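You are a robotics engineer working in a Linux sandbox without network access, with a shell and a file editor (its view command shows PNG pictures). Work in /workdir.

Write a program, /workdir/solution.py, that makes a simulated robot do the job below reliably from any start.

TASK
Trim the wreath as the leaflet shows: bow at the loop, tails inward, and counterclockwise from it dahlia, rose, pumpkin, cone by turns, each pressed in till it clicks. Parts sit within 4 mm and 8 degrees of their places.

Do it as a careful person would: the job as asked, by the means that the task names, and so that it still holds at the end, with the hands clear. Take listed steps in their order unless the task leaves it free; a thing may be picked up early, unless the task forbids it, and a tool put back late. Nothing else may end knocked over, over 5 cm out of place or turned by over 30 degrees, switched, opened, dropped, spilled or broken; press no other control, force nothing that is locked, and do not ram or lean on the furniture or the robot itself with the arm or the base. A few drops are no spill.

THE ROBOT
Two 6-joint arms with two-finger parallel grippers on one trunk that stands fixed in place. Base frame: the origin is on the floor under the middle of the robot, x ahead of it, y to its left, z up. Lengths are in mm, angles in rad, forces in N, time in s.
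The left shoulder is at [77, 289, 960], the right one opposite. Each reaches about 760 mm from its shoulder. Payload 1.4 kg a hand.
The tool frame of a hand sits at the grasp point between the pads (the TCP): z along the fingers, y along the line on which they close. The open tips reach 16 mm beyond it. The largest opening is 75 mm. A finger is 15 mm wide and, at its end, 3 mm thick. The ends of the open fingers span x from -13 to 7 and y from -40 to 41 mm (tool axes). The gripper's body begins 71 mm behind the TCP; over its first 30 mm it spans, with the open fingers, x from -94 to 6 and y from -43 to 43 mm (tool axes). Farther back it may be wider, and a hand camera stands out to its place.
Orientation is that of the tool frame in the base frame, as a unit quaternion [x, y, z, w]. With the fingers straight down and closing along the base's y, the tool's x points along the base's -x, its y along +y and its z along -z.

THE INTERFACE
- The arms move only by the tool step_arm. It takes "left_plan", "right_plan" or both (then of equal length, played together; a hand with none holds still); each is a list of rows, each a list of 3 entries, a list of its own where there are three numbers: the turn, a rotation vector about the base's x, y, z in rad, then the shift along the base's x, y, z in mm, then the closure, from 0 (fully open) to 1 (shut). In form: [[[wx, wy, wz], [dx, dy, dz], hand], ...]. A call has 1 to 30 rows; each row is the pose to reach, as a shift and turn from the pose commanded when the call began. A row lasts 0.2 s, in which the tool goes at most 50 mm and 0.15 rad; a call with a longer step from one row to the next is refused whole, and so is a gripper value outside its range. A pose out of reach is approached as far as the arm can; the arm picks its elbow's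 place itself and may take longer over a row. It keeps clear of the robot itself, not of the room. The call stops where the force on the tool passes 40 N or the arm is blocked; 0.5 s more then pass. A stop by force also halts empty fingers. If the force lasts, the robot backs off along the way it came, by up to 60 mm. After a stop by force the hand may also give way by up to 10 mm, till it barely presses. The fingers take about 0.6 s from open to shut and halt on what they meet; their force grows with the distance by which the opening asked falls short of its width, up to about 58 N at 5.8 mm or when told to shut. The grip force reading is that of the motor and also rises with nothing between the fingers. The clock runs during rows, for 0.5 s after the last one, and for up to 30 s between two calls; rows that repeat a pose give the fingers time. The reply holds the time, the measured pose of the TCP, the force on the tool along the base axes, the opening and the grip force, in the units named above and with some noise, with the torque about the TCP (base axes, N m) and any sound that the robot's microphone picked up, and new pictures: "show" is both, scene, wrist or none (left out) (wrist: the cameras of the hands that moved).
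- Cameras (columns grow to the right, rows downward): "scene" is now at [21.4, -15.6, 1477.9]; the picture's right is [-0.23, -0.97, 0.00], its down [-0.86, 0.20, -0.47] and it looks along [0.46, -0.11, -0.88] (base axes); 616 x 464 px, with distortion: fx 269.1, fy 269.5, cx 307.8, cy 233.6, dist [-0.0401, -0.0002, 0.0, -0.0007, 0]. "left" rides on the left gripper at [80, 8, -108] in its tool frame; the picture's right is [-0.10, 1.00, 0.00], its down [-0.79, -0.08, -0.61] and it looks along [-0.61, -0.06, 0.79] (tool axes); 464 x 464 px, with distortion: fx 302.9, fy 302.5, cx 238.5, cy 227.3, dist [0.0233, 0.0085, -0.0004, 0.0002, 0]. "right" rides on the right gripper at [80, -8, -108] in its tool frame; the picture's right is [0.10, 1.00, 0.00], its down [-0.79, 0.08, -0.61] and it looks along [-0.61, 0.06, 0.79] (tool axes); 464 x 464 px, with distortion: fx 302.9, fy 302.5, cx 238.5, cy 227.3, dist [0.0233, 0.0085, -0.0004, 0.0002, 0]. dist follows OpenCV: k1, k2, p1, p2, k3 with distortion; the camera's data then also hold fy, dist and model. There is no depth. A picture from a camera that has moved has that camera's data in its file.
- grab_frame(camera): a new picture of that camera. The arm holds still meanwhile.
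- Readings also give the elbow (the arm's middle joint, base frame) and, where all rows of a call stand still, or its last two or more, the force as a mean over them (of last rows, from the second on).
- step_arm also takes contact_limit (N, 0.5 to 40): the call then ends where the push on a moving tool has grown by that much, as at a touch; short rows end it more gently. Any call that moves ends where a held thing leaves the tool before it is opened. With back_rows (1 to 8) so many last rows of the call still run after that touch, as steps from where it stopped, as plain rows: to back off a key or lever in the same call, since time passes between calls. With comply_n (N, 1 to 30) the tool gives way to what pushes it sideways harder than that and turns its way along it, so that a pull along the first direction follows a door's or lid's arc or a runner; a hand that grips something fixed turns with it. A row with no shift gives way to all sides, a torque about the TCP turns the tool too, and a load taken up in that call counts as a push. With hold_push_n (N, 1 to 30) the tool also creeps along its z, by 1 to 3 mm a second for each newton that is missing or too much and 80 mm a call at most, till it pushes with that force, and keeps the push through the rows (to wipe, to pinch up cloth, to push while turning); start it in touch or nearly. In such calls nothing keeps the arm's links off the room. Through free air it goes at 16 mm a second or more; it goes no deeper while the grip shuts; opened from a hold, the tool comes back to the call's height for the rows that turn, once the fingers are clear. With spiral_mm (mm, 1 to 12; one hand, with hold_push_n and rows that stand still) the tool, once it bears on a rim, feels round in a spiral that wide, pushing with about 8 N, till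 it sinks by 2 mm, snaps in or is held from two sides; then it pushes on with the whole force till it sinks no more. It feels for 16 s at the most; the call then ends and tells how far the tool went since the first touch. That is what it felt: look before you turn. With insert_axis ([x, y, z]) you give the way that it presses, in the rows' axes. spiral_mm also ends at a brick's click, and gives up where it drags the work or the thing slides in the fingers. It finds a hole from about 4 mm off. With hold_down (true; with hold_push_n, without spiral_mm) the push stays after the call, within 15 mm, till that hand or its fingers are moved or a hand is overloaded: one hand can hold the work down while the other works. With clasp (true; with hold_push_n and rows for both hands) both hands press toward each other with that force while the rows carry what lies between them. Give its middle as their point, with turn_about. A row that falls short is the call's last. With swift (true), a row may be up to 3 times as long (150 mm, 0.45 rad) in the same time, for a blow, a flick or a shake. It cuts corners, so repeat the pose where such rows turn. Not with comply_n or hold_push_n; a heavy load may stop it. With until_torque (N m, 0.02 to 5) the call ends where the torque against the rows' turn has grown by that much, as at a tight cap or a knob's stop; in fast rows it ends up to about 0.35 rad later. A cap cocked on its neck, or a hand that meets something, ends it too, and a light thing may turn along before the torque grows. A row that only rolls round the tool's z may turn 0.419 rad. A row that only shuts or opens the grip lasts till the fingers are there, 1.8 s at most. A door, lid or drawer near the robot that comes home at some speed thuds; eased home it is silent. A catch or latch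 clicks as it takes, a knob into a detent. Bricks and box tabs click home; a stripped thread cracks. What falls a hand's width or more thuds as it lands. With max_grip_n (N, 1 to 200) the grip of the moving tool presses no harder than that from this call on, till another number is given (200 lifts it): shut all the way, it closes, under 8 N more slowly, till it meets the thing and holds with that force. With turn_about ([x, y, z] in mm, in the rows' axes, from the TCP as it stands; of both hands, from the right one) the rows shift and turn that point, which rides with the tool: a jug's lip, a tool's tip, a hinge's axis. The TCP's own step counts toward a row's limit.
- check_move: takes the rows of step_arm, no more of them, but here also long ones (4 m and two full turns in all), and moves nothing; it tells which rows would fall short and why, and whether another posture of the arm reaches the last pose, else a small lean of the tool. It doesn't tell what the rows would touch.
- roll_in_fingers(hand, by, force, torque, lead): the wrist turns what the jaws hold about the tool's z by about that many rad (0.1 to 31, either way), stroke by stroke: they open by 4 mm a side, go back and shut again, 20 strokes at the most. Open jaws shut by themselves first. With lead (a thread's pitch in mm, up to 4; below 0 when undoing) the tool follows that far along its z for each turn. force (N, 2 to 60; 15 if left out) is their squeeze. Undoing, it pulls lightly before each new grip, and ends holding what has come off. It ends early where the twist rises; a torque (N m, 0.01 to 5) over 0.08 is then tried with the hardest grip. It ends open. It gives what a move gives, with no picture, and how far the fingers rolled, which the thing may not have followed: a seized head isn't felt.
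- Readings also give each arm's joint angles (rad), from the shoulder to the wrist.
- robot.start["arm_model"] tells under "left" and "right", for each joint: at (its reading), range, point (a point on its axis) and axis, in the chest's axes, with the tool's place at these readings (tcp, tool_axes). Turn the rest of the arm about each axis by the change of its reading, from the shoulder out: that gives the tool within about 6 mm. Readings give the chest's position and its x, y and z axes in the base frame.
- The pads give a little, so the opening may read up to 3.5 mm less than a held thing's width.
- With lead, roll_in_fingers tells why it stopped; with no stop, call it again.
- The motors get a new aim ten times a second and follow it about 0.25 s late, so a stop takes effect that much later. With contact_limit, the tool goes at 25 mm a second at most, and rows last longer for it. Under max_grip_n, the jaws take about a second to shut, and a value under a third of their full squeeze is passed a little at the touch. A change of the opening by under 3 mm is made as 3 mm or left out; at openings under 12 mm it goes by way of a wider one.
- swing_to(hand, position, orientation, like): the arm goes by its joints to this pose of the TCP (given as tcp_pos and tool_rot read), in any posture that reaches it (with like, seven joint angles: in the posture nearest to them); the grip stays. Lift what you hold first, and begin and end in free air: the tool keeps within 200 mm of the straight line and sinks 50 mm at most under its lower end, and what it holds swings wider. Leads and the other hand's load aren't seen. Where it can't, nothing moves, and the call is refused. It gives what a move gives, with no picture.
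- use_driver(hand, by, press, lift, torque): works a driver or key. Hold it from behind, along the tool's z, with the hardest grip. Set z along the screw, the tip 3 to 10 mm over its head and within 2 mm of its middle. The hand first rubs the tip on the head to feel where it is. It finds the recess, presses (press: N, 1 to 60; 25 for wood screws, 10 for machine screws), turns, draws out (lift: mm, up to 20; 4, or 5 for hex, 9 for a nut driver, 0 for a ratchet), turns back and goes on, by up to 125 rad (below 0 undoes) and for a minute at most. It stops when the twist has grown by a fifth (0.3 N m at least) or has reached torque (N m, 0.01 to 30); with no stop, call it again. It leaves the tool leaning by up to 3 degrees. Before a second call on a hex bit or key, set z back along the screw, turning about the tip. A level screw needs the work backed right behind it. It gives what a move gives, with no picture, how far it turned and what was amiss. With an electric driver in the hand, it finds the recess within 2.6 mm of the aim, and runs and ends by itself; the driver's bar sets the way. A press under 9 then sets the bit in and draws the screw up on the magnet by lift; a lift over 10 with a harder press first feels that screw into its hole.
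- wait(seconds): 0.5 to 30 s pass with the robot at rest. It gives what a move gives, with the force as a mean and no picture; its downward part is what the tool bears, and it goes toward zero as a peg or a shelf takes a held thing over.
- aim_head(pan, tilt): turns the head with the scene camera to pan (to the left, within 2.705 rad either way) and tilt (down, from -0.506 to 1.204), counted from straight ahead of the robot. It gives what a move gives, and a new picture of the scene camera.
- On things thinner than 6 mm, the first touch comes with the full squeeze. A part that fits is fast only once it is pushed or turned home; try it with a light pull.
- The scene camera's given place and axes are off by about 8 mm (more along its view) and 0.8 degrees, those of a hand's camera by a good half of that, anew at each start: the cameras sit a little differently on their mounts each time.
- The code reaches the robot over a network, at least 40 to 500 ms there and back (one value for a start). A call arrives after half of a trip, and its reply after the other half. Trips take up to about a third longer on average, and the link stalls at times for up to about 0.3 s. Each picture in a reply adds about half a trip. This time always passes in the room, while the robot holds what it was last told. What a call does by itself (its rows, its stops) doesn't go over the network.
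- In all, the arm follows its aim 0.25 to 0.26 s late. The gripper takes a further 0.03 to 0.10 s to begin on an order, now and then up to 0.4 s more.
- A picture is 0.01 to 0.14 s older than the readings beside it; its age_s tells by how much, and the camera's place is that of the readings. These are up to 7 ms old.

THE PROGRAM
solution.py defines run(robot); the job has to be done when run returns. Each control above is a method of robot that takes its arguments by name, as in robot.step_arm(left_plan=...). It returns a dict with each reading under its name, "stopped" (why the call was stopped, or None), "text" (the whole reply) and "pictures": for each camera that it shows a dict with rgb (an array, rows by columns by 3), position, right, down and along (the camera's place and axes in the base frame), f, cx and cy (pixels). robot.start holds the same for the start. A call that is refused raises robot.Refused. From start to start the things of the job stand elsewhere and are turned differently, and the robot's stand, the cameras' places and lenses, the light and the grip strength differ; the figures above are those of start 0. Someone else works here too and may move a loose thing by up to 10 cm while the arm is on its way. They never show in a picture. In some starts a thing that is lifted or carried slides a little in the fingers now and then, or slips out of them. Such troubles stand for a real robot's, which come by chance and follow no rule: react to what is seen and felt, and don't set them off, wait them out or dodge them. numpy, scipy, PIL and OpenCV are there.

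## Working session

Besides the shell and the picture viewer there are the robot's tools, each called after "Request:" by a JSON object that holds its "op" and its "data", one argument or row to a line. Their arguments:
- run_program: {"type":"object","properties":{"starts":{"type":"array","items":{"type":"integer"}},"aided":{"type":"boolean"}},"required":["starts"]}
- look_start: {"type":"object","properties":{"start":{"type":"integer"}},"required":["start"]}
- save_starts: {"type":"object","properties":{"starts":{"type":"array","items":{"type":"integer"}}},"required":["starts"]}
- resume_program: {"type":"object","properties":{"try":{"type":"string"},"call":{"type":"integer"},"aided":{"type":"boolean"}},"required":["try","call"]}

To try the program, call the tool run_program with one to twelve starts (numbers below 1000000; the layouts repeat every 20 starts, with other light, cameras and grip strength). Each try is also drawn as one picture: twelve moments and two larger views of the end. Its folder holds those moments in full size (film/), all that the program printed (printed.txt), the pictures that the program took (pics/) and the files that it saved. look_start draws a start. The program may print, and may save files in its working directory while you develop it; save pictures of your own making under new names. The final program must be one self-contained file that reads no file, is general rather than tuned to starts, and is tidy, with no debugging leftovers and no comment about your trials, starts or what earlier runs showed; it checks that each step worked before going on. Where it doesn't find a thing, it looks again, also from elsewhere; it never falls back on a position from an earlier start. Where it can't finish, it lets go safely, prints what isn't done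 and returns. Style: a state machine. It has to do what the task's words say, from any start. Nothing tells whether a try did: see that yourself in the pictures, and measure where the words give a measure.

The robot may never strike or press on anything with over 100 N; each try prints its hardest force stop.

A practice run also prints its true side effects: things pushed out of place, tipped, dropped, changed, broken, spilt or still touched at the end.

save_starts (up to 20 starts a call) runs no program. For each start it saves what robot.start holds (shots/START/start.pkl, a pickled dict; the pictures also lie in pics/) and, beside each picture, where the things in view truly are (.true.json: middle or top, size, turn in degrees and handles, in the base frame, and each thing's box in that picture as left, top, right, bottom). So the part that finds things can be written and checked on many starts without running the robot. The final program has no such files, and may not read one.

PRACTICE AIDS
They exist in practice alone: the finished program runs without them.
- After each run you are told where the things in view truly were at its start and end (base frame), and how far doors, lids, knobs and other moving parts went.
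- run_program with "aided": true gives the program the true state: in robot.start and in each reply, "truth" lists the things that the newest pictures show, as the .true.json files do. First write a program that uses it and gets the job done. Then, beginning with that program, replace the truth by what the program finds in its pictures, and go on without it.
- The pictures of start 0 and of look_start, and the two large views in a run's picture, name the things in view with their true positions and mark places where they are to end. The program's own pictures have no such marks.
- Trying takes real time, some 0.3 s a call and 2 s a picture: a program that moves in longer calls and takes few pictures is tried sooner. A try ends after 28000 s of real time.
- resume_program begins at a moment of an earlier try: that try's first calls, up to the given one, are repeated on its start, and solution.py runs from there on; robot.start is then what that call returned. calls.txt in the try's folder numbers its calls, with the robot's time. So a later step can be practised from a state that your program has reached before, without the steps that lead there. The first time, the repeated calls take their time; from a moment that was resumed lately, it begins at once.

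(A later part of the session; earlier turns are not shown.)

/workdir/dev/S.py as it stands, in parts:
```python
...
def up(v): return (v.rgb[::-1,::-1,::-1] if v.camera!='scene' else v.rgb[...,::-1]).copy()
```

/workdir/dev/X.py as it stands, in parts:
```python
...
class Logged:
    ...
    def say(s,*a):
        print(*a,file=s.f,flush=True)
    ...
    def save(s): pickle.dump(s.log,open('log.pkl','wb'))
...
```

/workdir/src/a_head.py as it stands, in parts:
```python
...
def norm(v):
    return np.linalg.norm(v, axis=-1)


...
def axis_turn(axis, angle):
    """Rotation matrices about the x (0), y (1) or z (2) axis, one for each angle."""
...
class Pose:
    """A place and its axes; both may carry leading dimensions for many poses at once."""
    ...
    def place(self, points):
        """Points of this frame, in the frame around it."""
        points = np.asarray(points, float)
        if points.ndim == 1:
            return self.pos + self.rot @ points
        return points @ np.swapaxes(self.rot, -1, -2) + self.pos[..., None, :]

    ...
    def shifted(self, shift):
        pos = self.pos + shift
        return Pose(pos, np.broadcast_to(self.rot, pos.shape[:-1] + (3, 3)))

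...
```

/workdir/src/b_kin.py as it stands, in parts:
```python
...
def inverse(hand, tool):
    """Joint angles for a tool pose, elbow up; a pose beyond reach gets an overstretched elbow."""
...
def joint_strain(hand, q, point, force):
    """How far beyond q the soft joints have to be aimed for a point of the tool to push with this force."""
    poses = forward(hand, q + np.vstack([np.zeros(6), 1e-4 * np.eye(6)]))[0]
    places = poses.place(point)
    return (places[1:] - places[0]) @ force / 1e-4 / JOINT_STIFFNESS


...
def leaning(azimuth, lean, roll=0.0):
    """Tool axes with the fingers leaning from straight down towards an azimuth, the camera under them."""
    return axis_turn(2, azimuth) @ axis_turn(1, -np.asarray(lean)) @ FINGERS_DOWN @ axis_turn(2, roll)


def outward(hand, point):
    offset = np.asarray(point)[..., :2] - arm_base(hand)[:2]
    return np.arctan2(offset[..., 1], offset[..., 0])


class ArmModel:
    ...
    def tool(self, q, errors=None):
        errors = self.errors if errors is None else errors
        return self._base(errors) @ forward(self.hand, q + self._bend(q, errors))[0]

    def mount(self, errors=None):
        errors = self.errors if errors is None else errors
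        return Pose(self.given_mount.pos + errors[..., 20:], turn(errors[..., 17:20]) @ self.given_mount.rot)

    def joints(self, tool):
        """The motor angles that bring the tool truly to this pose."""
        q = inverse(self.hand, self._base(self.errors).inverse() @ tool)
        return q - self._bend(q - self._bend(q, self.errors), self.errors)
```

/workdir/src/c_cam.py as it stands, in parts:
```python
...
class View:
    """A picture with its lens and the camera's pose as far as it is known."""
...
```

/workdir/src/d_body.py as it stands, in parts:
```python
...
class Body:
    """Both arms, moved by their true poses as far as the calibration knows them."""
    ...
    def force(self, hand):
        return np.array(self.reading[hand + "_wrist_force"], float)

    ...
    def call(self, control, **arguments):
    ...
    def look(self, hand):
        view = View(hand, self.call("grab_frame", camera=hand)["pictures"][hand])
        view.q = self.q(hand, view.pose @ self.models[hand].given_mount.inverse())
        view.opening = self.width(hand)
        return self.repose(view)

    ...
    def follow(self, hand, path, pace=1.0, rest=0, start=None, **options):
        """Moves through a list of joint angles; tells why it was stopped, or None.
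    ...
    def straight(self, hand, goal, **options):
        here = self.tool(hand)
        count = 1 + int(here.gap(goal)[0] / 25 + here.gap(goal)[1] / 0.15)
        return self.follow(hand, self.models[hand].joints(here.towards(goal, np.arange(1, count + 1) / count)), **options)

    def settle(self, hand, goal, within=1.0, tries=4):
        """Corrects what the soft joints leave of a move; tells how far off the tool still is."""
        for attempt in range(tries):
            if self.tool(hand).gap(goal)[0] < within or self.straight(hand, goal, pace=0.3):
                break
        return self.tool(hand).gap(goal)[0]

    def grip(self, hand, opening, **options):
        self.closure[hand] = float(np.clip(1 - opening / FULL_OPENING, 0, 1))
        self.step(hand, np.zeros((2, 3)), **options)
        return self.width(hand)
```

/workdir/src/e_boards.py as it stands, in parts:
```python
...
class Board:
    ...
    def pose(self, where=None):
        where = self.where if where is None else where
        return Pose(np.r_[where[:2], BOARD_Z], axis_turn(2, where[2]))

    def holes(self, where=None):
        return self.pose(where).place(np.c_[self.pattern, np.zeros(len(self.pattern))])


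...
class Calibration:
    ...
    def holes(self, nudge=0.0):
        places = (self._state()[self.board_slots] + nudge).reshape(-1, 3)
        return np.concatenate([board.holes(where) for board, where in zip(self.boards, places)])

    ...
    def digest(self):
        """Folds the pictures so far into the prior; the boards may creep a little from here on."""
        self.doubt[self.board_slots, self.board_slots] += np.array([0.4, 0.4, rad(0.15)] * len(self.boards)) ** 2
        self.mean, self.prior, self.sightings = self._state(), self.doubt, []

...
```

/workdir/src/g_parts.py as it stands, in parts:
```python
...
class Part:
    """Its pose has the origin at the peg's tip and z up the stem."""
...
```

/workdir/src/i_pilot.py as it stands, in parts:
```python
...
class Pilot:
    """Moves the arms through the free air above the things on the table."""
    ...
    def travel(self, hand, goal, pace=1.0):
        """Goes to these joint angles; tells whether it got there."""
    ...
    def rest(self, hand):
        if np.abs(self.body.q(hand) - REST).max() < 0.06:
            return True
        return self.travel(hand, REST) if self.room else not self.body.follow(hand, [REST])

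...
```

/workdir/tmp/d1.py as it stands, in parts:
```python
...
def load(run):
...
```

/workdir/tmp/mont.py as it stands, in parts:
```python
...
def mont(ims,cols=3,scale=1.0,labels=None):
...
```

```bash
cd /workdir; cut -c1-250 runs/011_start7/dev.txt | head -150
```

```text
===== pumpkin
 #1 step_arm left {} 11 [-112.1    3.6 -398.6] -> [375.1, 302.3, 868.1] F [0.8, -1.1, 0.3] w 75.1 0.0 t 88.6 []
 #2 look {'camera': 'left'}
holes 5 fix [ 0.09 -0.01 -0.  ]
 #3 step_arm left {} 4 [  0.2   3.4 -83.2] -> [374.6, 305.4, 784.0] F [-0.8, -0.9, -0.4] w 75.1 0.0 t 90.7 []
 #4 step_arm left {} 1 [0.7 0.3 0.9] -> [374.7, 305.6, 784.2] F [0.2, -0.8, 0.5] w 75.1 0.1 t 91.7 []
 #5 step_arm left {} 1 [0.6 0.1 0.7] -> [375.2, 305.7, 784.4] F [-0.5, -0.5, 0.3] w 75.1 0.2 t 92.6 []
settle 0.52485341538112
 #6 step_arm left {} 2 [0. 0. 0.] -> [375.2, 306.1, 784.5] F [0.4, -0.1, 0.6] w 41.0 59.4 t 94.5 []
held [-0.24 -0.35  4.65]
 #7 look {'camera': 'left'}
 #8 step_arm left {} 6 [-0.2 -0.4 90.2] -> [373.8, 306.6, 872.3] F [-0.3, 0.1, -0.6] w 41.0 60.4 t 96.8 []
 #9 step_arm left {} 6 [ -11.2 -162.9    4.6] -> [364.5, 145.1, 879.8] F [0.5, 0.5, -0.3] w 41.0 59.7 t 99.2 []
 #10 step_arm left {} 4 [ -2.2  -2.7 -71. ] -> [362.6, 139.9, 809.7] F [0.3, 0.4, -0.2] w 41.0 59.6 t 100.8 []
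 #11 look {'camera': 'left'}
holes 10 fix [-0.02  0.32 -0.1 ]
 #12 step_arm left {} 1 [ -0.2   7.5 -10.6] -> [361.3, 148.5, 798.5] F [0.2, -0.1, 0.3] w 41.0 60.1 t 102.2 []
 #13 step_arm left {} 1 [ 1.7 -0.   0.6] -> [362.5, 148.2, 797.8] F [0.4, -0.1, -0.8] w 41.0 59.9 t 103.2 []
 #14 step_arm left {} 1 [ 0.2 -0.2  1.3] -> [362.0, 148.6, 798.2] F [-0.7, 0.0, 0.5] w 41.0 59.2 t 104.2 []
 #15 step_arm left {} 1 [ 0.8 -0.4  0.9] -> [363.9, 147.7, 799.2] F [0.8, -0.7, 0.2] w 41.0 60.1 t 105.1 []
 #16 step_arm left {} 1 [-0.9  0.8 -0.1] -> [363.2, 148.6, 798.8] F [0.0, -0.2, 0.3] w 41.0 60.3 t 106.1 []
above [0.22 4.05 2.2 ]
 #17 step_arm left {} 5 [ -5.3   2.6 -12.4] -> [362.7, 149.2, 796.6] F [-1.8, 0.6, 6.7] w 41.0 59.6 t 107.8 []
PECK 4 [-0.06  5.17  0.01] [-1.8  0.6  6.7]
 #18 step_arm left {} 2 [ 5.3 -2.6 12.4] -> [361.6, 150.4, 797.5] F [-0.7, 1.0, -0.5] w 41.0 60.1 t 109.0 []
 #19 step_arm left {} 1 [ 1.4 -3.5  1.6] -> [364.5, 146.7, 800.3] F [0.7, -1.3, 0.0] w 41.0 59.4 t 110.0 []
 #20 step_arm left {} 1 [-2.1 -0.8 -1.2] -> [362.9, 145.0, 800.3] F [-0.2, 0.6, -0.4] w 41.0 59.7 t 111.0 []
 #21 step_arm left {} 1 [-0.5  0.9 -1.2] -> [362.0, 146.4, 800.0] F [-1.0, 0.6, 1.2] w 41.0 59.2 t 111.9 []
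 #22 step_arm left {} 1 [ 1.   0.5 -0.9] -> [363.5, 146.0, 798.4] F [0.2, -0.3, -0.2] w 41.0 59.4 t 112.9 []
 #23 step_arm left {} 1 [-0.9  0.2  0.7] -> [362.2, 146.6, 799.4] F [-1.2, 0.1, 0.5] w 41.0 59.1 t 113.9 []
above [-0.46  3.28  2.79]
 #24 step_arm left {} 5 [ -5.2   2.6 -12.9] -> [362.2, 146.2, 796.5] F [-1.4, 0.8, 8.7] w 41.0 60.2 t 115.6 []
PECK 2.5 [-0.34  2.9  -0.1 ] [-1.4  0.8  8.7]
 #25 step_arm left {} 2 [ 5.2 -2.6 12.9] -> [360.6, 146.9, 797.5] F [-1.0, 0.5, -0.1] w 41.0 59.6 t 116.8 []
 #26 step_arm left {} 1 [ 1.8 -2.   1.6] -> [363.1, 145.0, 799.4] F [-0.6, -0.1, -1.1] w 41.0 59.3 t 117.7 []
 #27 step_arm left {} 1 [-0.7 -0.1 -0.3] -> [363.1, 145.1, 799.3] F [-0.3, -0.7, 0.3] w 41.0 60.5 t 118.7 []
 #28 step_arm left {} 1 [-0.6 -0.2 -0.2] -> [362.8, 144.0, 799.1] F [-0.1, -0.1, -0.2] w 41.0 59.6 t 119.7 []
 #29 step_arm left {} 1 [-0.4  0.9  0. ] -> [362.2, 144.6, 798.9] F [0.5, -0.5, 0.8] w 41.0 59.7 t 120.6 []
 #30 step_arm left {} 1 [0.4 0.6 0.2] -> [361.4, 146.0, 799.0] F [-0.7, 0.3, 0.0] w 41.0 59.3 t 121.6 []
above [-1.74  1.65  2.38]
 #31 step_arm left {} 5 [ -5.1   2.6 -12.5] -> [361.3, 144.9, 796.8] F [-0.5, -0.9, 6.6] w 41.0 59.8 t 123.3 []
PECK 1.5 [-1.5   1.19  0.18] [-0.5 -0.9  6.6]
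 #32 step_arm left {} 2 [ 5.1 -2.6 12.5] -> [361.4, 146.1, 798.3] F [-0.6, -0.3, 0.2] w 41.0 59.8 t 124.5 []
 #33 step_arm left {} 1 [ 1.5 -3.2  0.8] -> [363.4, 143.2, 800.2] F [-1.2, 0.4, 0.0] w 41.0 59.4 t 125.4 []
 #34 step_arm left {} 1 [-1.  -1.4 -1.1] -> [363.0, 141.2, 800.3] F [-0.1, -0.1, -0.1] w 41.0 59.3 t 126.4 []
 #35 step_arm left {} 1 [-0.6  0.6 -1.2] -> [363.4, 141.3, 800.0] F [0.7, 0.0, -0.2] w 41.0 59.5 t 127.3 []
 #36 step_arm left {} 1 [-0.7  1.  -0.9] -> [363.0, 142.0, 798.7] F [-0.4, 0.0, 1.0] w 41.0 59.8 t 128.3 []
 #37 step_arm left {} 1 [-0.2  0.7  0.4] -> [363.2, 142.4, 798.7] F [0.0, 0.5, -0.7] w 41.0 60.0 t 129.3 []
above [ 0.27 -2.04  2.06]
 #38 step_arm left {} 5 [ -5.2   2.7 -12.3] -> [361.5, 142.9, 796.8] F [-1.6, 0.8, 7.7] w 41.0 60.0 t 131.0 []
PECK -1.5 [-1.42 -1.01  0.17] [-1.6  0.8  7.7]
 #39 step_arm left {} 2 [ 5.2 -2.7 12.3] -> [360.9, 142.1, 797.5] F [-0.8, 0.4, 0.7] w 41.0 60.0 t 132.2 []
 #40 step_arm left {} 1 [1.5 1.2 1.6] -> [362.2, 143.5, 798.1] F [-0.3, -0.2, -1.1] w 41.0 60.0 t 133.1 []
 #41 step_arm left {} 1 [0.8 0.9 1. ] -> [363.4, 144.7, 800.0] F [1.4, -0.5, -0.3] w 41.0 60.1 t 134.1 []
 #42 step_arm left {} 1 [-0.4 -0.3 -0.9] -> [362.7, 144.8, 800.0] F [-1.6, -0.7, -0.1] w 41.0 59.8 t 135.0 []
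 #43 step_arm left {} 1 [ 0.3 -0.4 -0.9] -> [363.4, 144.7, 799.9] F [-0.5, 0.7, 0.0] w 41.0 59.3 t 136.0 []
 #44 step_arm left {} 1 [-0.4 -0.3 -0.8] -> [363.3, 143.5, 799.3] F [-0.3, 0.8, 0.3] w 41.0 60.0 t 136.9 []
above [1.08 0.12 2.68]
 #45 step_arm left {} 5 [ -5.3   2.7 -12.9] -> [362.8, 144.3, 796.6] F [-2.2, 1.5, 7.9] w 41.0 60.0 t 138.7 []
PECK 0 [-0.03  0.6  -0.02] [-2.2  1.5  7.9]
 #46 step_arm left {} 2 [ 5.3 -2.7 12.9] -> [362.0, 144.3, 797.9] F [0.4, 0.9, -0.2] w 41.0 59.7 t 139.9 []
 #47 look {'camera': 'left'}
 #48 step_arm left {} 4 [-8.7  4.7  1.4] -> [355.0, 148.8, 799.3] F [0.2, 1.0, -0.9] w 41.0 60.3 t 141.8 []
PRESS 5 [-9.34  5.74  2.73] [ 0.2  1.  -0.9] [1.43 2.44 0.06]
 #49 step_arm left {} 5 [-12.6   6.6  -3. ] -> [343.5, 154.3, 797.3] F [-0.4, -0.5, -0.3] w 41.0 60.0 t 143.6 []
PRESS 8 [-22.28  12.9    0.92] [-0.4 -0.5 -0.3] [3.03 5.12 0.21]
 #50 step_arm left {} 5 [-15.3   8.2  -6.2] -> [327.8, 162.9, 791.7] F [-0.3, 0.0, -0.4] w 41.0 60.1 t 145.3 []
PRESS 12 [-40.43  22.56  -4.27] [-0.3  0.  -0.4] [5.   8.75 0.17]
 #51 step_arm left {} 5 [-14.1   7.5  -8. ] -> [313.9, 170.4, 783.6] F [-0.7, 0.1, -0.1] w 41.0 59.7 t 147.1 []
PRESS 16 [-56.27  30.99 -11.88] [-0.7  0.1 -0.1] [ 6.67 11.84  0.33]
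 #52 step_arm left {} 4 [ -9.3   4.9 -10.5] -> [308.6, 173.5, 777.7] F [0.0, -0.4, 4.1] w 41.0 59.7 t 148.6 []
PRESS 20 [-62.04  34.65 -17.58] [ 0.  -0.4  4.1] [ 7.36 12.82  0.41]
 #53 step_arm left {} 3 [ -5.2   3.  -10.4] -> [308.9, 173.9, 777.1] F [0.6, -0.1, 14.8] w 41.0 59.7 t 150.0 []
PRESS 25 [-61.94  34.67 -18.17] [ 0.6 -0.1 14.8] [ 7.37 12.82  0.32]
 #54 look {'camera': 'left'}
 #55 step_arm left {} 4 [15.8 -7.9 27.2] -> [312.7, 172.8, 786.7] F [1.2, -0.2, -0.4] w 41.0 59.6 t 151.9 []
relaxed [-58.03  33.11  -8.68] [ 1.2 -0.2 -0.4]
 #56 step_arm left {} 2 [ 1.9 -0.9  3.6] -> [315.4, 171.1, 790.8] F [1.3, -1.0, 0.4] w 41.0 59.8 t 153.1 []
PULL 3 [-55.    31.48  -4.66] [ 1.3 -1.   0.4]
 #57 step_arm left {} 3 [ 5.1 -2.6  8. ] -> [320.3, 167.8, 799.4] F [0.4, 0.9, 0.1] w 40.9 59.2 t 154.4 []
PULL 6 [-49.09  28.51   3.73] [0.4 0.9 0.1]
 #58 step_arm left {} 2 [ 1.  -0.6  1.1] -> [321.0, 167.9, 799.8] F [-0.3, 0.2, 0.1] w 40.9 59.4 t 155.6 []
 #59 step_arm left {} 2 [0. 0. 0.] -> [321.3, 167.7, 800.6] F [0.3, 0.0, -0.1] w 58.0 0.1 t 156.9 []
 #60 step_arm left {} 4 [ 0.1  0.5 80.1] -> [322.0, 167.7, 880.5] F [1.2, -0.8, 0.1] w 58.0 0.1 t 158.5 []
 #61 look {'camera': 'left'}
 #62 step_arm left {} 2 [0. 0. 0.] -> [322.4, 166.9, 882.0] F [-0.3, 0.2, 0.2] w 74.9 0.0 t 160.2 []
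 #63 step_arm left {} 13 [162.2 132.6 383.6] -> [484.9, 299.3, 1262.5] F [-0.6, 0.5, -0.6] w 74.9 0.1 t 163.7 []
===== dahlia
 #64 step_arm right {} 11 [-111.5   53.1 -398.4] -> [375.7, -244.2, 868.2] F [0.1, 0.4, 0.0] w 75.1 0.1 t 166.7 []
 #65 look {'camera': 'right'}
holes 9 fix [-0.16 -0.04 -0.04]
 #66 step_arm right {} 4 [ -1.3   2.  -82.6] -> [372.8, -242.8, 785.2] F [-0.4, -0.6, 1.3] w 75.1 0.1 t 168.7 []
 #67 step_arm right {} 1 [1.6 0.6 0.4] -> [372.9, -242.4, 784.3] F [-0.5, 0.0, -0.2] w 75.1 0.1 t 169.6 []
 #68 step_arm right {} 1 [1.5 0.2 1.3] -> [374.4, -241.5, 785.0] F [0.2, 0.6, -0.1] w 75.1 0.1 t 170.6 []
 #69 step_arm right {} 1 [ 0.2 -1.8  0.6] -> [376.4, -242.8, 785.7] F [0.7, -0.4, -1.0] w 75.1 0.0 t 171.6 []
 #70 step_arm right {} 1 [-1.8 -0.5 -0.1] -> [374.2, -244.4, 784.9] F [0.2, 0.0, -0.2] w 75.1 0.1 t 172.5 []
settle 1.3020198271554944
 #71 step_arm right {} 2 [0. 0. 0.] -> [373.3, -244.2, 784.9] F [-0.4, -0.1, 0.3] w 46.4 59.7 t 173.9 []
held [-1.58  1.78  5.12]
 #72 look {'camera': 'right'}
 #73 step_arm right {} 6 [-0.3  0.4 90.1] -> [372.0, -244.3, 873.0] F [0.8, -0.3, -0.2] w 46.4 59.6 t 176.3 []
 #74 step_arm right {} 6 [109.4 184.5   4.6] -> [482.6, -59.3, 882.1] F [-0.8, -0.5, -0.4] w 46.4 59.8 t 178.2 []
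 #75 step_arm right {} 4 [ -1.4  -0.1 -72.5] -> [482.4, -58.7, 809.8] F [-0.8, 0.0, 0.3] w 46.4 60.1 t 179.8 []
 #76 look {'camera': 'right'}
holes 4 fix [ 0.18 -0.68 -0.26]
 #77 step_arm right {} 1 [ -1.3   1.2 -10. ] -> [480.8, -58.1, 799.9] F [-0.6, -1.3, -0.2] w 46.4 59.8 t 181.2 []
 #78 step_arm right {} 1 [ 0.3  0.6 -0.1] -> [480.2, -58.0, 798.4] F [0.1, -0.9, -0.6] w 46.4 59.9 t 182.1 []
 #79 step_arm right {} 1 [0.9 0.5 1.4] -> [481.5, -56.9, 799.3] F [0.3, 0.3, -0.3] w 46.4 59.5 t 183.1 []
 #80 step_arm right {} 1 [-0.4 -0.6  0.5] -> [481.4, -58.3, 798.4] F [1.0, 0.7, 0.5] w 46.4 59.5 t 184.1 []
 #81 step_arm right {} 1 [ 0.6 -0.6  1.4] -> [480.5, -58.7, 798.8] F [-1.9, -1.7, -0.6] w 46.4 59.7 t 185.0 []
above [-1.34  2.58  1.5 ]
 #82 step_arm right {} 6 [ -7.9  -4.4 -16.6] -> [479.0, -58.6, 796.7] F [-1.6, -0.7, 2.9] w 46.4 59.8 t 187.0 []
PECK 3 [-2.76  2.1  -0.55] [-1.6 -0.7  2.9]
 #83 step_arm right {} 3 [ 7.9  4.4 16.6] -> [479.5, -58.3, 798.1] F [-0.3, -0.1, -1.1] w 46.4 59.7 t 188.4 []
 #84 step_arm right {} 1 [ 1.6 -0.2  1.7] -> [480.7, -58.0, 798.4] F [-0.7, -1.0, -0.3] w 46.4 59.8 t 189.3 []
 #85 step_arm right {} 1 [ 0.8 -1.2  1.4] -> [482.4, -59.9, 800.7] F [0.4, 0.7, -0.9] w 46.4 59.6 t 190.3 []
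 #86 step_arm right {} 1 [-0.4 -0.1 -0.9] -> [482.4, -59.8, 800.7] F [0.4, 0.2, 0.4] w 46.6 59.9 t 191.3 []
 #87 step_arm right {} 1 [-1.1  1.  -0.9] -> [481.9, -59.4, 799.9] F [-0.2, 0.5, 0.6] w 46.6 59.9 t 192.2 []
 #88 step_arm right {} 1 [-0.8  0.9 -0.1] -> [481.0, -58.4, 799.5] F [-0.4, 0.0, -0.6] w 46.6 60.7 t 193.2 []
above [0.01 1.97 2.15]
 #89 step_arm right {} 6 [ -8.   -4.4 -17.4] -> [479.9, -59.1, 796.7] F [-0.7, -0.8, 4.3] w 46.6 59.9 t 195.2 []
PECK 2 [-1.57  1.84 -0.62] [-0.7 -0.8  4.3]
 #90 step_arm right {} 3 [ 8.   4.4 17.4] -> [480.2, -58.6, 798.8] F [0.3, 0.4, -0.5] w 46.6 59.9 t 196.5 []
 #91 step_arm right {} 1 [ 1.2 -1.4  1. ] -> [480.8, -59.7, 798.7] F [0.3, -0.8, 0.3] w 46.4 59.7 t 197.5 []
 #92 step_arm right {} 1 [ 1.2 -1.3  1.1] -> [481.5, -60.1, 799.6] F [-0.6, 0.4, 0.6] w 46.4 60.2 t 198.5 []
 #93 step_arm right {} 1 [ 0.5 -0.9  0.2] -> [482.5, -60.7, 802.2] F [-1.2, 0.9, -1.0] w 46.4 59.9 t 199.4 []
 #94 step_arm right {} 1 [-0.5 -0.3 -2.4] -> [484.4, -60.2, 802.7] F [0.1, 0.3, -0.5] w 46.4 59.9 t 200.4 []
 #95 step_arm right {} 1 [-2.4 -0.8 -2.9] -> [480.9, -62.6, 797.6] F [0.6, 0.5, 0.0] w 46.4 59.5 t 201.3 []
above [-1.09 -0.54  0.29]
 #96 step_arm right {} 6 [ -8.   -4.4 -15.4] -> [480.5, -61.7, 796.8] F [-0.3, 0.4, 4.6] w 46.4 59.9 t 203.3 []
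PECK 1 [-0.83 -0.68 -0.52] [-0.3  0.4  4.6]
 #97 step_arm right {} 3 [ 8.   4.4 15.4] -> [480.7, -62.2, 798.3] F [-0.3, 0.1, 0.4] w 46.4 59.7 t 204.7 []
 #98 step_arm right {} 1 [0.8 1.1 1.5] -> [482.3, -61.9, 799.4] F [1.3, 1.0, -1.1] w 46.4 59.7 t 205.7 []
above [0.38 0.17 2.07]
 #99 step_arm right {} 6 [ -8.   -4.4 -17.3] -> [480.5, -61.5, 796.6] F [-0.5, -0.9, 3.4] w 46.4 59.9 t 207.7 []
PECK 0 [-1.03 -0.21 -0.71] [-0.5 -0.9  3.4]
 #100 step_arm right {} 3 [ 8.   4.4 17.3] -> [481.1, -61.1, 798.7] F [1.5, 0.7, -0.5] w 46.4 60.2 t 209.1 []
 #101 look {'camera': 'right'}
 #102 step_arm right {} 4 [-12.6  -7.4  -5.8] -> [474.9, -65.1, 797.5] F [0.0, 0.5, 0.5] w 46.4 59.9 t 211.0 []
PRESS 5 [-7.28 -4.43  0.36] [0.  0.5 0.5] [-0.75  1.15  0.04]
 #103 step_arm right {} 5 [-17.9  -9.7 -11.8] -> [468.6, -68.2, 796.4] F [1.3, 0.3, 2.4] w 46.4 60.3 t 212.8 []
PRESS 8 [-14.24  -8.18  -0.54] [1.3 0.3 2.4] [-1.41  2.44 -0.  ]
 #104 step_arm right {} 6 [-20.8 -11.4 -13.2] -> [465.4, -69.7, 795.2] F [3.1, 0.8, 3.7] w 46.4 59.9 t 214.8 []
PRESS 12 [-18.01  -9.5   -1.62] [3.1 0.8 3.7] [-1.57  3.12  0.03]
 #105 step_arm right {} 5 [-18.4  -9.6 -12.3] -> [463.0, -70.3, 794.1] F [2.3, 0.7, 8.0] w 46.4 59.6 t 216.5 []
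PRESS 16 [-20.57  -9.92  -2.68] [2.3 0.7 8. ] [-1.36  3.31 -0.04]
 #106 step_arm right {} 5 [-18.5  -9.7 -11.3] -> [461.2, -70.5, 793.0] F [3.3, 0.9, 13.0] w 46.4 59.2 t 218.3 []
PRESS 20 [-22.55  -9.7   -3.75] [ 3.3  0.9 13. ] [-1.04  3.38  0.07]
 #107 step_arm right {} 6 [-22.7 -12.1 -12.3] -> [457.8, -72.7, 790.4] F [2.8, 1.8, 16.7] w 46.4 59.8 t 220.3 []
PRESS 25 [-26.38 -11.25  -6.3 ] [ 2.8  1.8 16.7] [-0.93  3.52  0.08]
```

View /workdir/runs/011_start7/film.png

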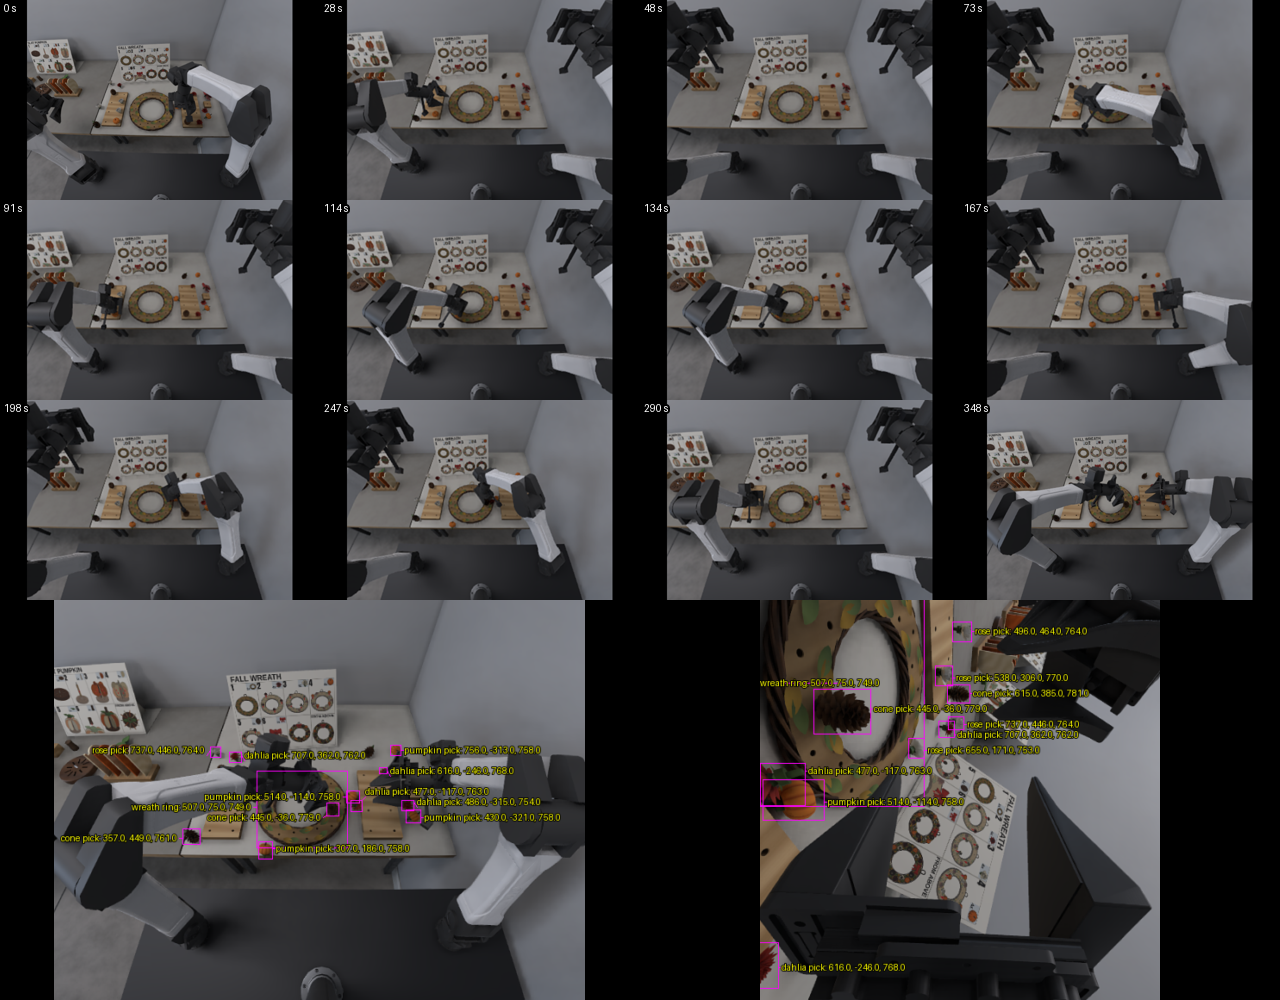

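```bash
cd /workdir; sed -n '150,400p' runs/011_start7/dev.txt | grep -v "step_arm .* {} 1 .*\[\]" | cut -c1-420; cat tmp/show.py
```

```text
PRESS 25 [-26.38 -11.25  -6.3 ] [ 2.8  1.8 16.7] [-0.93  3.52  0.08]
 #108 look {'camera': 'right'}
 #109 step_arm right {} 12 [94.4 53.4 75. ] -> [465.1, -70.0, 805.7] F [1.5, 1.1, -1.6] w 46.4 60.3 t 223.8 []
relaxed [-17.92  -8.04   8.7 ] [ 1.5  1.1 -1.6]
 #110 step_arm right {} 2 [0. 0. 0.] -> [464.9, -68.9, 805.6] F [-0.1, -0.8, -0.4] w 61.6 0.1 t 225.2 []
 #111 step_arm right {} 4 [-0.2 -0.1 80. ] -> [464.8, -69.1, 884.8] F [-0.3, -0.3, 0.4] w 61.6 0.1 t 226.8 []
 #112 look {'camera': 'right'}
 #113 step_arm right {} 2 [0. 0. 0.] -> [465.8, -67.9, 888.7] F [0.5, 0.5, -0.1] w 74.5 0.0 t 228.5 []
 #114 step_arm right {} 12 [  18.7 -231.4  376.9] -> [484.8, -298.4, 1265.2] F [0.3, 0.0, 0.1] w 74.5 0.0 t 231.7 []
===== cone
 #115 step_arm right {} 12 [-109.1  137.5 -390.2] -> [377.0, -161.6, 877.5] F [0.6, -0.1, -0.2] w 74.5 0.1 t 234.8 []
 #116 look {'camera': 'right'}
holes 10 fix [-0.26 -0.    0.13]
 #117 step_arm right {} 4 [ -2.1   2.2 -82.3] -> [373.5, -159.1, 794.5] F [-0.6, -0.5, 0.2] w 74.5 0.0 t 236.9 []
settle 0.25679201984156147
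 #121 step_arm right {} 2 [0. 0. 0.] -> [375.4, -160.5, 795.0] F [0.0, 0.3, 0.6] w 40.7 60.0 t 241.6 []
held [0.01 0.59 4.79]
 #122 look {'camera': 'right'}
 #123 step_arm right {} 6 [-0.2  0.  90. ] -> [374.7, -161.6, 881.5] F [-0.6, -0.3, -0.6] w 40.7 59.9 t 243.9 []
 #124 step_arm right {} 5 [ 69.2 133.4   6.2] -> [444.6, -27.5, 891.8] F [-1.0, -1.0, -0.8] w 40.7 60.6 t 245.7 []
 #125 step_arm right {} 4 [ -1.3   0.8 -72.1] -> [444.9, -27.0, 822.1] F [1.6, 0.7, 0.2] w 40.7 60.1 t 247.3 []
 #126 look {'camera': 'right'}
holes 7 fix [ 0.14  0.45 -0.41]
above [-0.85  2.78  1.89]
 #132 step_arm right {} 5 [ -3.6  -2.4 -14.5] -> [443.5, -25.2, 807.1] F [-0.9, -0.7, 1.7] w 40.7 59.9 t 254.4 []
PECK 2 [-0.69  2.77 -0.16] [-0.9 -0.7  1.7]
 #133 step_arm right {} 2 [ 3.6  2.4 14.5] -> [444.2, -24.3, 810.8] F [2.9, 0.9, -0.9] w 40.7 59.9 t 255.6 []
above [-0.47 -0.86  2.69]
 #139 step_arm right {} 5 [ -3.6  -2.4 -15.3] -> [443.7, -27.2, 800.0] F [0.3, -0.2, -0.1] w 40.7 59.8 t 262.2 []
PECK 0 [-0.05 -0.27 -7.23] [ 0.3 -0.2 -0.1]
 #140 look {'camera': 'right'}
 #141 step_arm right {} 3 [ -5.3  -3.3 -11. ] -> [443.7, -27.3, 794.3] F [0.3, 1.4, 3.3] w 40.7 60.2 t 263.9 []
PRESS 5 [ -0.33   0.06 -12.92] [0.3 1.4 3.3] [ 0.07 -0.    0.02]
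 #142 step_arm right {} 4 [ -6.4  -3.9 -15.1] -> [443.4, -27.6, 793.4] F [-0.1, 0.3, 5.9] w 40.7 59.7 t 265.5 []
PRESS 8 [ -0.85  -0.08 -13.8 ] [-0.1  0.3  5.9] [ 0.04  0.11 -0.07]
 #143 step_arm right {} 4 [ -8.5  -5.6 -13. ] -> [442.3, -26.5, 792.0] F [1.2, 0.2, 11.2] w 40.7 59.7 t 267.0 []
PRESS 12 [ -1.43   0.11 -15.18] [ 1.2  0.2 11.2] [-0.    0.23 -0.23]
 #144 step_arm right {} 4 [ -8.7  -5.4 -13.1] -> [442.2, -26.8, 791.4] F [0.8, 0.3, 16.0] w 40.7 60.2 t 268.6 []
PRESS 16 [ -1.87   0.34 -15.77] [ 0.8  0.3 16. ] [ 0.12  0.26 -0.26]
 #145 step_arm right {} 4 [ -9.1  -6.  -11.8] -> [442.5, -27.1, 789.7] F [0.7, 0.3, 18.2] w 40.7 59.4 t 270.1 ['heard: snap']
PRESS 20 [ -1.69   0.35 -17.49] [ 0.7  0.3 18.2] [ 0.16  0.16 -0.33]
 #146 step_arm right {} 5 [-11.7  -8.1 -15.1] -> [441.1, -27.2, 788.0] F [1.7, 0.2, 23.9] w 40.7 59.6 t 271.9 []
PRESS 25 [ -3.12   0.04 -19.14] [ 1.7  0.2 23.9] [ 0.18  0.4  -0.14]
 #147 look {'camera': 'right'}
 #148 step_arm right {} 9 [51.  35.3 72.6] -> [443.7, -26.5, 793.3] F [-1.6, -2.0, 0.5] w 40.7 60.1 t 274.9 []
relaxed [ -0.11   1.07 -13.96] [-1.6 -2.   0.5]
 #149 step_arm right {} 2 [0. 0. 0.] -> [444.0, -26.3, 792.8] F [-0.8, -0.4, -0.4] w 57.6 0.0 t 276.2 []
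 #150 step_arm right {} 4 [-0.1 -0.3 80. ] -> [442.7, -27.7, 867.0] F [1.1, 0.3, 0.0] w 57.6 0.1 t 277.8 []
 #151 look {'camera': 'right'}
 #152 step_arm right {} 2 [0. 0. 0.] -> [442.9, -26.9, 867.7] F [0.4, 0.2, -0.2] w 74.5 0.1 t 279.5 []
 #153 step_arm right {} 13 [  41.9 -273.1  397.9] -> [485.8, -298.8, 1268.0] F [0.6, -0.7, 0.9] w 74.5 0.0 t 282.9 []
===== rose
 #154 step_arm left {} 11 [ -30.4    6.3 -398.1] -> [453.2, 305.0, 868.6] F [-0.5, 0.5, -0.1] w 74.9 0.1 t 285.9 []
 #155 look {'camera': 'left'}
holes 4 fix [ 0.19 -0.21  0.05]
 #156 step_arm left {} 4 [  1.5   0.9 -81.6] -> [457.1, 305.5, 788.0] F [0.3, 0.2, 0.8] w 74.9 0.0 t 287.9 []
settle 0.4346213646717663
 #161 step_arm left {} 2 [0. 0. 0.] -> [454.7, 305.1, 786.6] F [0.5, -0.1, 0.0] w 38.3 59.6 t 293.4 []
held [-0.27 -0.3   4.75]
 #162 look {'camera': 'left'}
 #163 step_arm left {} 6 [-0.1 -0.5 90.2] -> [454.3, 304.4, 875.9] F [-0.1, -0.4, 0.1] w 38.3 59.6 t 295.8 []
 #164 step_arm left {} 6 [ 105.  -138.7    3.2] -> [561.3, 165.3, 885.1] F [2.2, -0.8, 0.6] w 38.3 60.1 t 297.9 []
 #165 step_arm left {} 4 [ -2.1   0.1 -74. ] -> [558.6, 164.1, 809.9] F [-0.1, 0.0, 0.7] w 38.3 59.7 t 299.4 []
 #166 look {'camera': 'left'}
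holes 2 fix [-0.09  0.33 -0.22]
above [-0.11  1.91  2.22]
 #172 step_arm left {} 7 [-10.2   2.7 -19.9] -> [557.8, 170.6, 798.5] F [-0.9, 0.5, 3.6] w 38.3 59.6 t 307.0 []
PECK 2 [-1.99  2.68 -0.27] [-0.9  0.5  3.6]
 #173 step_arm left {} 3 [10.2 -2.7 19.9] -> [557.8, 170.8, 800.1] F [-0.5, -0.5, 0.7] w 38.3 60.3 t 308.4 []
above [-0.02 -0.01  3.12]
 #179 step_arm left {} 7 [-10.2   2.7 -20.8] -> [558.8, 168.8, 798.1] F [-2.1, -0.5, 4.3] w 38.3 59.9 t 315.4 []
PECK 0 [-0.82  1.42 -0.68] [-2.1 -0.5  4.3]
 #180 step_arm left {} 3 [10.2 -2.7 20.8] -> [559.1, 168.5, 800.6] F [1.4, -1.4, 0.1] w 38.3 60.0 t 316.9 []
 #181 look {'camera': 'left'}
 #182 step_arm left {} 5 [-15.8   5.5  -8.7] -> [553.7, 170.3, 799.2] F [0.8, -0.9, 1.1] w 38.3 59.9 t 319.1 []
PRESS 5 [-6.96  4.07  0.44] [ 0.8 -0.9  1.1] [0.94 1.93 0.58]
 #183 step_arm left {} 6 [-20.4   5.8 -14.7] -> [549.4, 171.8, 798.4] F [1.8, -0.2, 2.4] w 38.3 60.1 t 321.0 []
PRESS 8 [-12.02   5.35  -0.33] [ 1.8 -0.2  2.4] [1.18 2.88 0.58]
 #184 step_arm left {} 6 [-25.    6.5 -16.9] -> [546.0, 172.7, 797.4] F [2.0, -1.2, 6.3] w 38.3 60.3 t 323.0 []
PRESS 12 [-15.77   6.53  -1.29] [ 2.  -1.2  6.3] [1.36 3.43 0.63]
 #185 step_arm left {} 6 [-24.4   6.5 -15. ] -> [542.2, 173.5, 796.0] F [3.7, -1.0, 7.8] w 38.3 59.3 t 325.0 []
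PRESS 16 [-19.8    7.86  -2.65] [ 3.7 -1.   7.8] [1.53 3.92 0.72]
 #186 step_arm left {} 6 [-24.8   6.6 -12.9] -> [551.7, 171.1, 803.5] F [0.2, -0.6, -0.9] w 38.3 60.0 t 327.4 ['stopped in row 6 (left hand): the arm was blocked; the commanded pose is now the measured one']
PRESS 20 [-8.06  5.36  4.76] [ 0.2 -0.6 -0.9] [0.81 0.85 0.9 ]
 #187 step_arm left {} 6 [-28.2   7.7 -14.3] -> [534.4, 175.8, 798.2] F [2.3, -1.4, 2.4] w 38.3 59.3 t 329.4 []
PRESS 25 [-27.36  10.8   -0.4 ] [ 2.3 -1.4  2.4] [1.61 3.79 1.19]
 #188 look {'camera': 'left'}
 #189 step_arm left {} 14 [124.2 -31.7  99.7] -> [634.9, 150.8, 880.9] F [0.1, 0.7, -0.1] w 38.3 59.7 t 333.3 []
relaxed [ 88.64 -18.35  84.11] [ 0.1  0.7 -0.1]
 #190 step_arm left {} 2 [0. 0. 0.] -> [635.8, 150.1, 882.1] F [-0.1, 0.0, 0.7] w 54.4 0.1 t 334.7 ['heard: thud']
 #191 step_arm left {} 4 [-0.2  0.1 80.1] -> [634.3, 150.5, 955.1] F [-1.8, 0.7, -0.8] w 54.4 0.1 t 336.2 []
 #192 look {'camera': 'left'}
 #193 step_arm left {} 2 [0. 0. 0.] -> [635.3, 150.3, 959.0] F [1.0, 0.3, 0.2] w 75.1 0.2 t 338.0 []
 #194 step_arm left {} 10 [-150.7  148.7  306.6] -> [484.9, 298.3, 1269.6] F [-0.6, 0.0, -0.2] w 75.1 0.0 t 340.8 []
 #195 step_arm left {} 12 [ -86.1 -294.2 -317.4] -> [399.7, 6.1, 952.4] F [0.4, -0.3, 1.2] w 75.1 0.2 t 343.9 []
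 #196 step_arm right {} 15 [ -92.4  149.5 -318.4] -> [393.6, -148.6, 950.7] F [0.2, 0.2, 0.6] w 74.5 0.1 t 347.7 []
 #197 check_move None {} t None ['every row is in reach']
every row is in reach
import sys;sys.path.insert(0,'/workdir/dev')
from X import *
L=pickle.load(open('/workdir/runs/'+sys.argv[1]+'/log.pkl','rb'));cols=int(sys.argv[2]);sc=float(sys.argv[3]);ims=[];lab=[]
for c in map(int,sys.argv[4:]):
    for cam,p in L[c][2]['pictures'].items():
        if L[c][0]=='grab_frame' and cam!=L[c][1]['camera']: continue
        im=up(View(cam,p));ims.append((255*np.clip(im/215,0,1)**.8).astype(np.uint8));lab.append('%d %s'%(c,cam[0]))
cv2.imwrite('/workdir/tmp/m.png',mont(ims,cols,sc,lab))
```

```bash
cd /workdir; python3 tmp/show.py 011_start7 3 1.0 11 47 76 101 140 181
```

```text
(no output)
```

View /workdir/tmp/m.png

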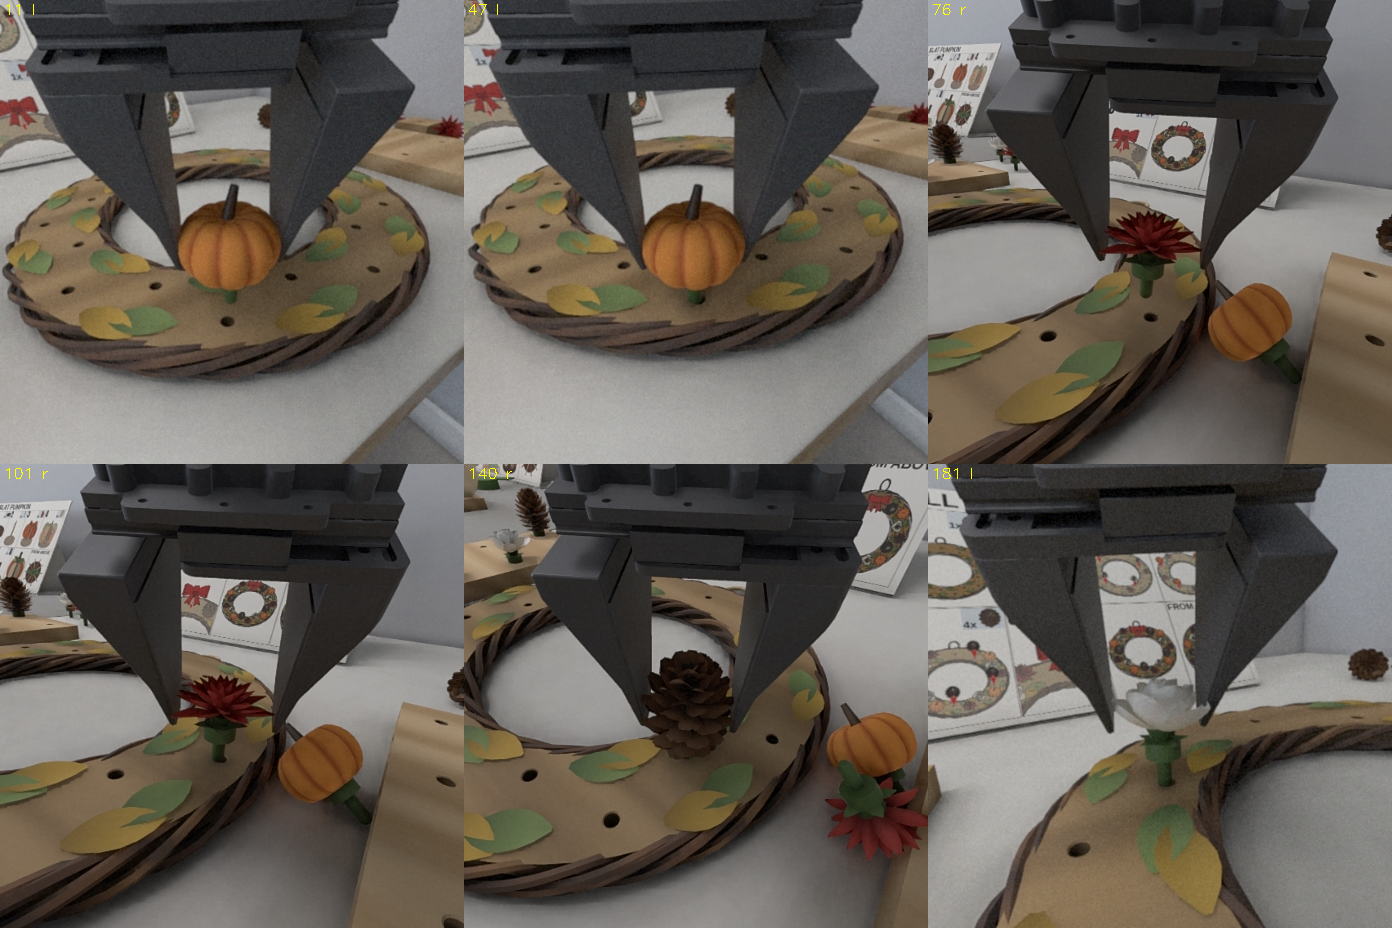

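```bash
cd /workdir; cat > tmp/z1.py <<'E'
import sys;sys.path.insert(0,'/workdir/dev')
from X import *
L=pickle.load(open('/workdir/runs/011_start7/log.pkl','rb'));ims=[];lab=[]
for c,cx,cy in ((11,230,305),(47,232,295),(76,220,300),(101,220,285),(166,238,320),(181,238,305)):
    cam=L[c][1]['camera'];im=up(View(cam,L[c][2]['pictures'][cam]))[cy-40:cy+40,cx-40:cx+40]
    im=cv2.resize((255*np.clip(im/150,0,1)**.7).astype(np.uint8),None,fx=5.5,fy=5.5,interpolation=cv2.INTER_CUBIC);ims.append(im);lab.append(str(c))
cv2.imwrite('tmp/m.png',mont(ims,3,1,lab))
E
python3 tmp/z1.py
```

```text
(no output)
```

View /workdir/tmp/m.png

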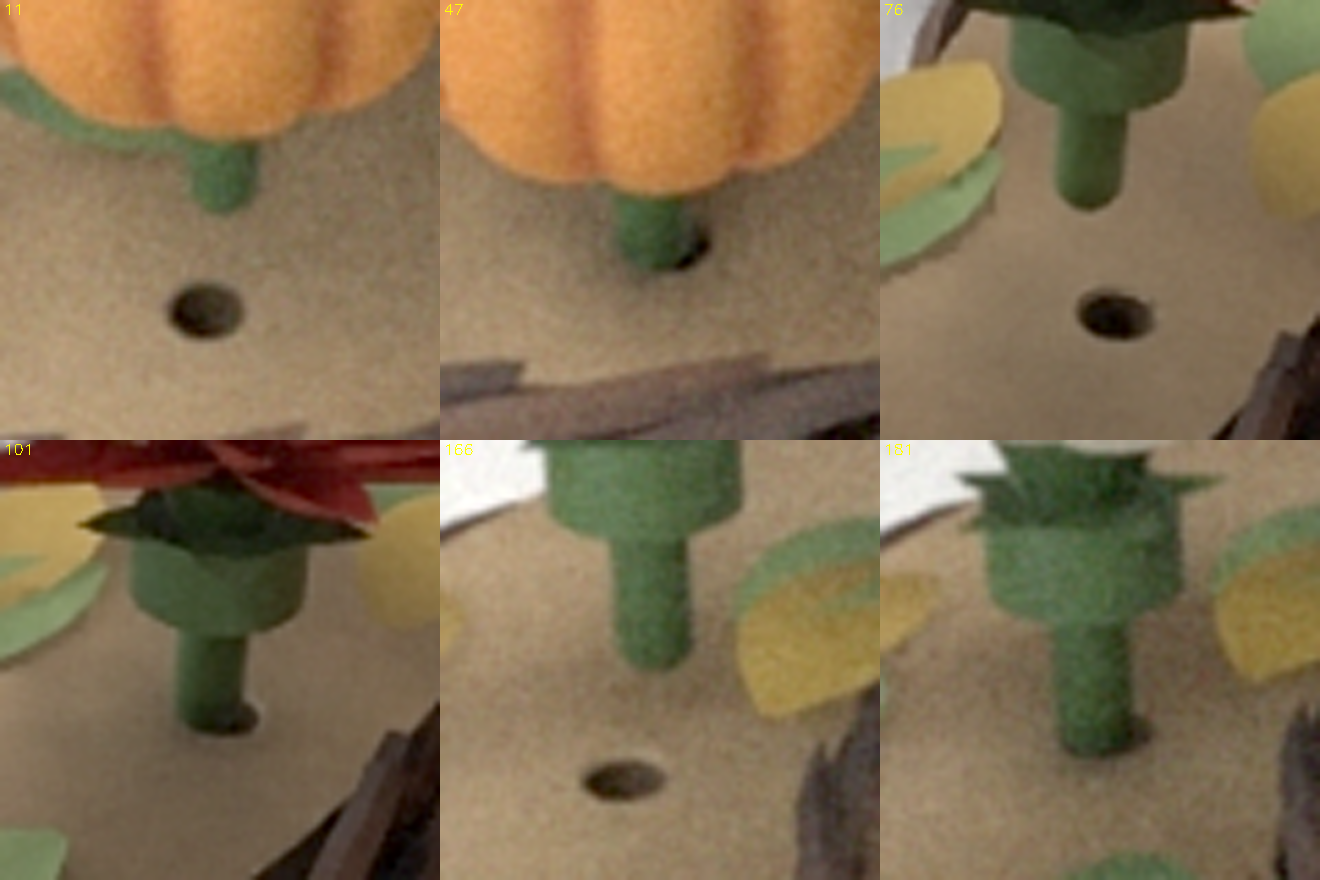

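```bash
cd /workdir
cat > solution.py <<'E'
import sys; sys.path.insert(0,'/workdir/dev')
from X import *
def run(robot):
    R=Logged(robot);rng=np.random.default_rng(1)
    try:
        b=Body.__new__(Body);b.robot=R;b.reading=dict(robot.start);b.closure=dict.fromkeys(HANDS,0.)
        b.models,C,room,b.play=pickle.load(open('/workdir/runs/010_start7/state.pkl','rb'));P=Pilot(b);P.room=room
        def local(h):
            v=b.look(h);n=C.add(v);C.digest();fix=v.tool@b.models[h].mount()@v.pose.inverse();R.say('holes',len(n),'fix',fix.place(v.tool.pos)-v.tool.pos);return fix
        for h,kind,xy,lean,hole in (('right',DAHLIA,(376,-246),30,13),('left',PUMPKIN,(375,305),40,3)):
            R.say('=====',kind.name);m=b.models[h];H=C.holes();j=norm(H[:,:2]-xy).argmin()
            part=Pose(H[j]-12*UP,np.eye(3));rot=leaning(outward(h,H[j]),rad(lean));G=Pose(part.place(kind.waist*UP)-rot[:,2]*5,rot)
            P.travel(h,m.joints(G.shifted([0,0,80])));fix=local(h);part=fix@Pose(C.holes()[j]-12*UP,np.eye(3));G=Pose(part.place(kind.waist*UP)-rot[:,2]*5,rot)
            b.straight(h,G,pace=.5);R.say('settle',b.settle(h,G,.8));b.grip(h,0);held=b.tool(h).inverse()@part;R.say('held',held.place(kind.waist*UP))
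            held.pos[1]-=held.place(kind.waist*UP)[1]
            b.straight(h,b.tool(h).shifted([0,0,90]),pace=.4);P.loads[h]=Part(kind,held)
            def goal(fix,off):
                p=room.ring.holes()[hole];yaw=outward(h,p)-outward(h,H[j]);return (fix@Pose(p+off,axis_turn(2,yaw)))@held.inverse()
            P.travel(h,m.joints(goal(Pose(np.zeros(3),np.eye(3)),[0,0,80])));b.straight(h,goal(Pose(np.zeros(3),np.eye(3)),[0,0,12]),pace=.5);fix=local(h)
            def tip(): return (b.tool(h)@held).pos-fix.place(room.ring.holes()[hole])
            for i in range(10):
                b.call('wait',seconds=.5);R.say('WAIT',tip(),1000*(b.q(h)-m.joints(goal(fix,[0,0,12]))))
            aim=b.q(h);at=tip();bias=np.zeros(3)
            J=lambda p:m.joints(goal(fix,p+bias))
            for i in range(30):
                t=np.r_[rng.normal(0,1.1,2),0]
                q1=J(t-2*UP);new=q1+joint_strain(h,q1,held.pos,-2*UP)
                if i: b.follow(h,[J(np.r_[at[:2],-1]),J(np.r_[at[:2],3]),J(t+3*UP)],pace=.15,start=aim,rest=1)
                else: b.follow(h,[J(t+3*UP)],pace=.15,start=aim,rest=1)
                free=tip();aim=J(t+3*UP)
                b.follow(h,[q1,new],pace=.08,start=aim,rest=1);aim=new;at=tip()
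                R.say('PECK',t[:2],'free',free,'land',at,b.force(h))
                if i in (3,12): b.look(h)
            b.follow(h,[J(np.r_[at[:2],-1]),J(np.r_[at[:2],3]),J(40*UP)],pace=.15,start=aim,rest=1);b.look(h);P.rest(h)
    finally: R.save()
E
```

```text
(no output)
```

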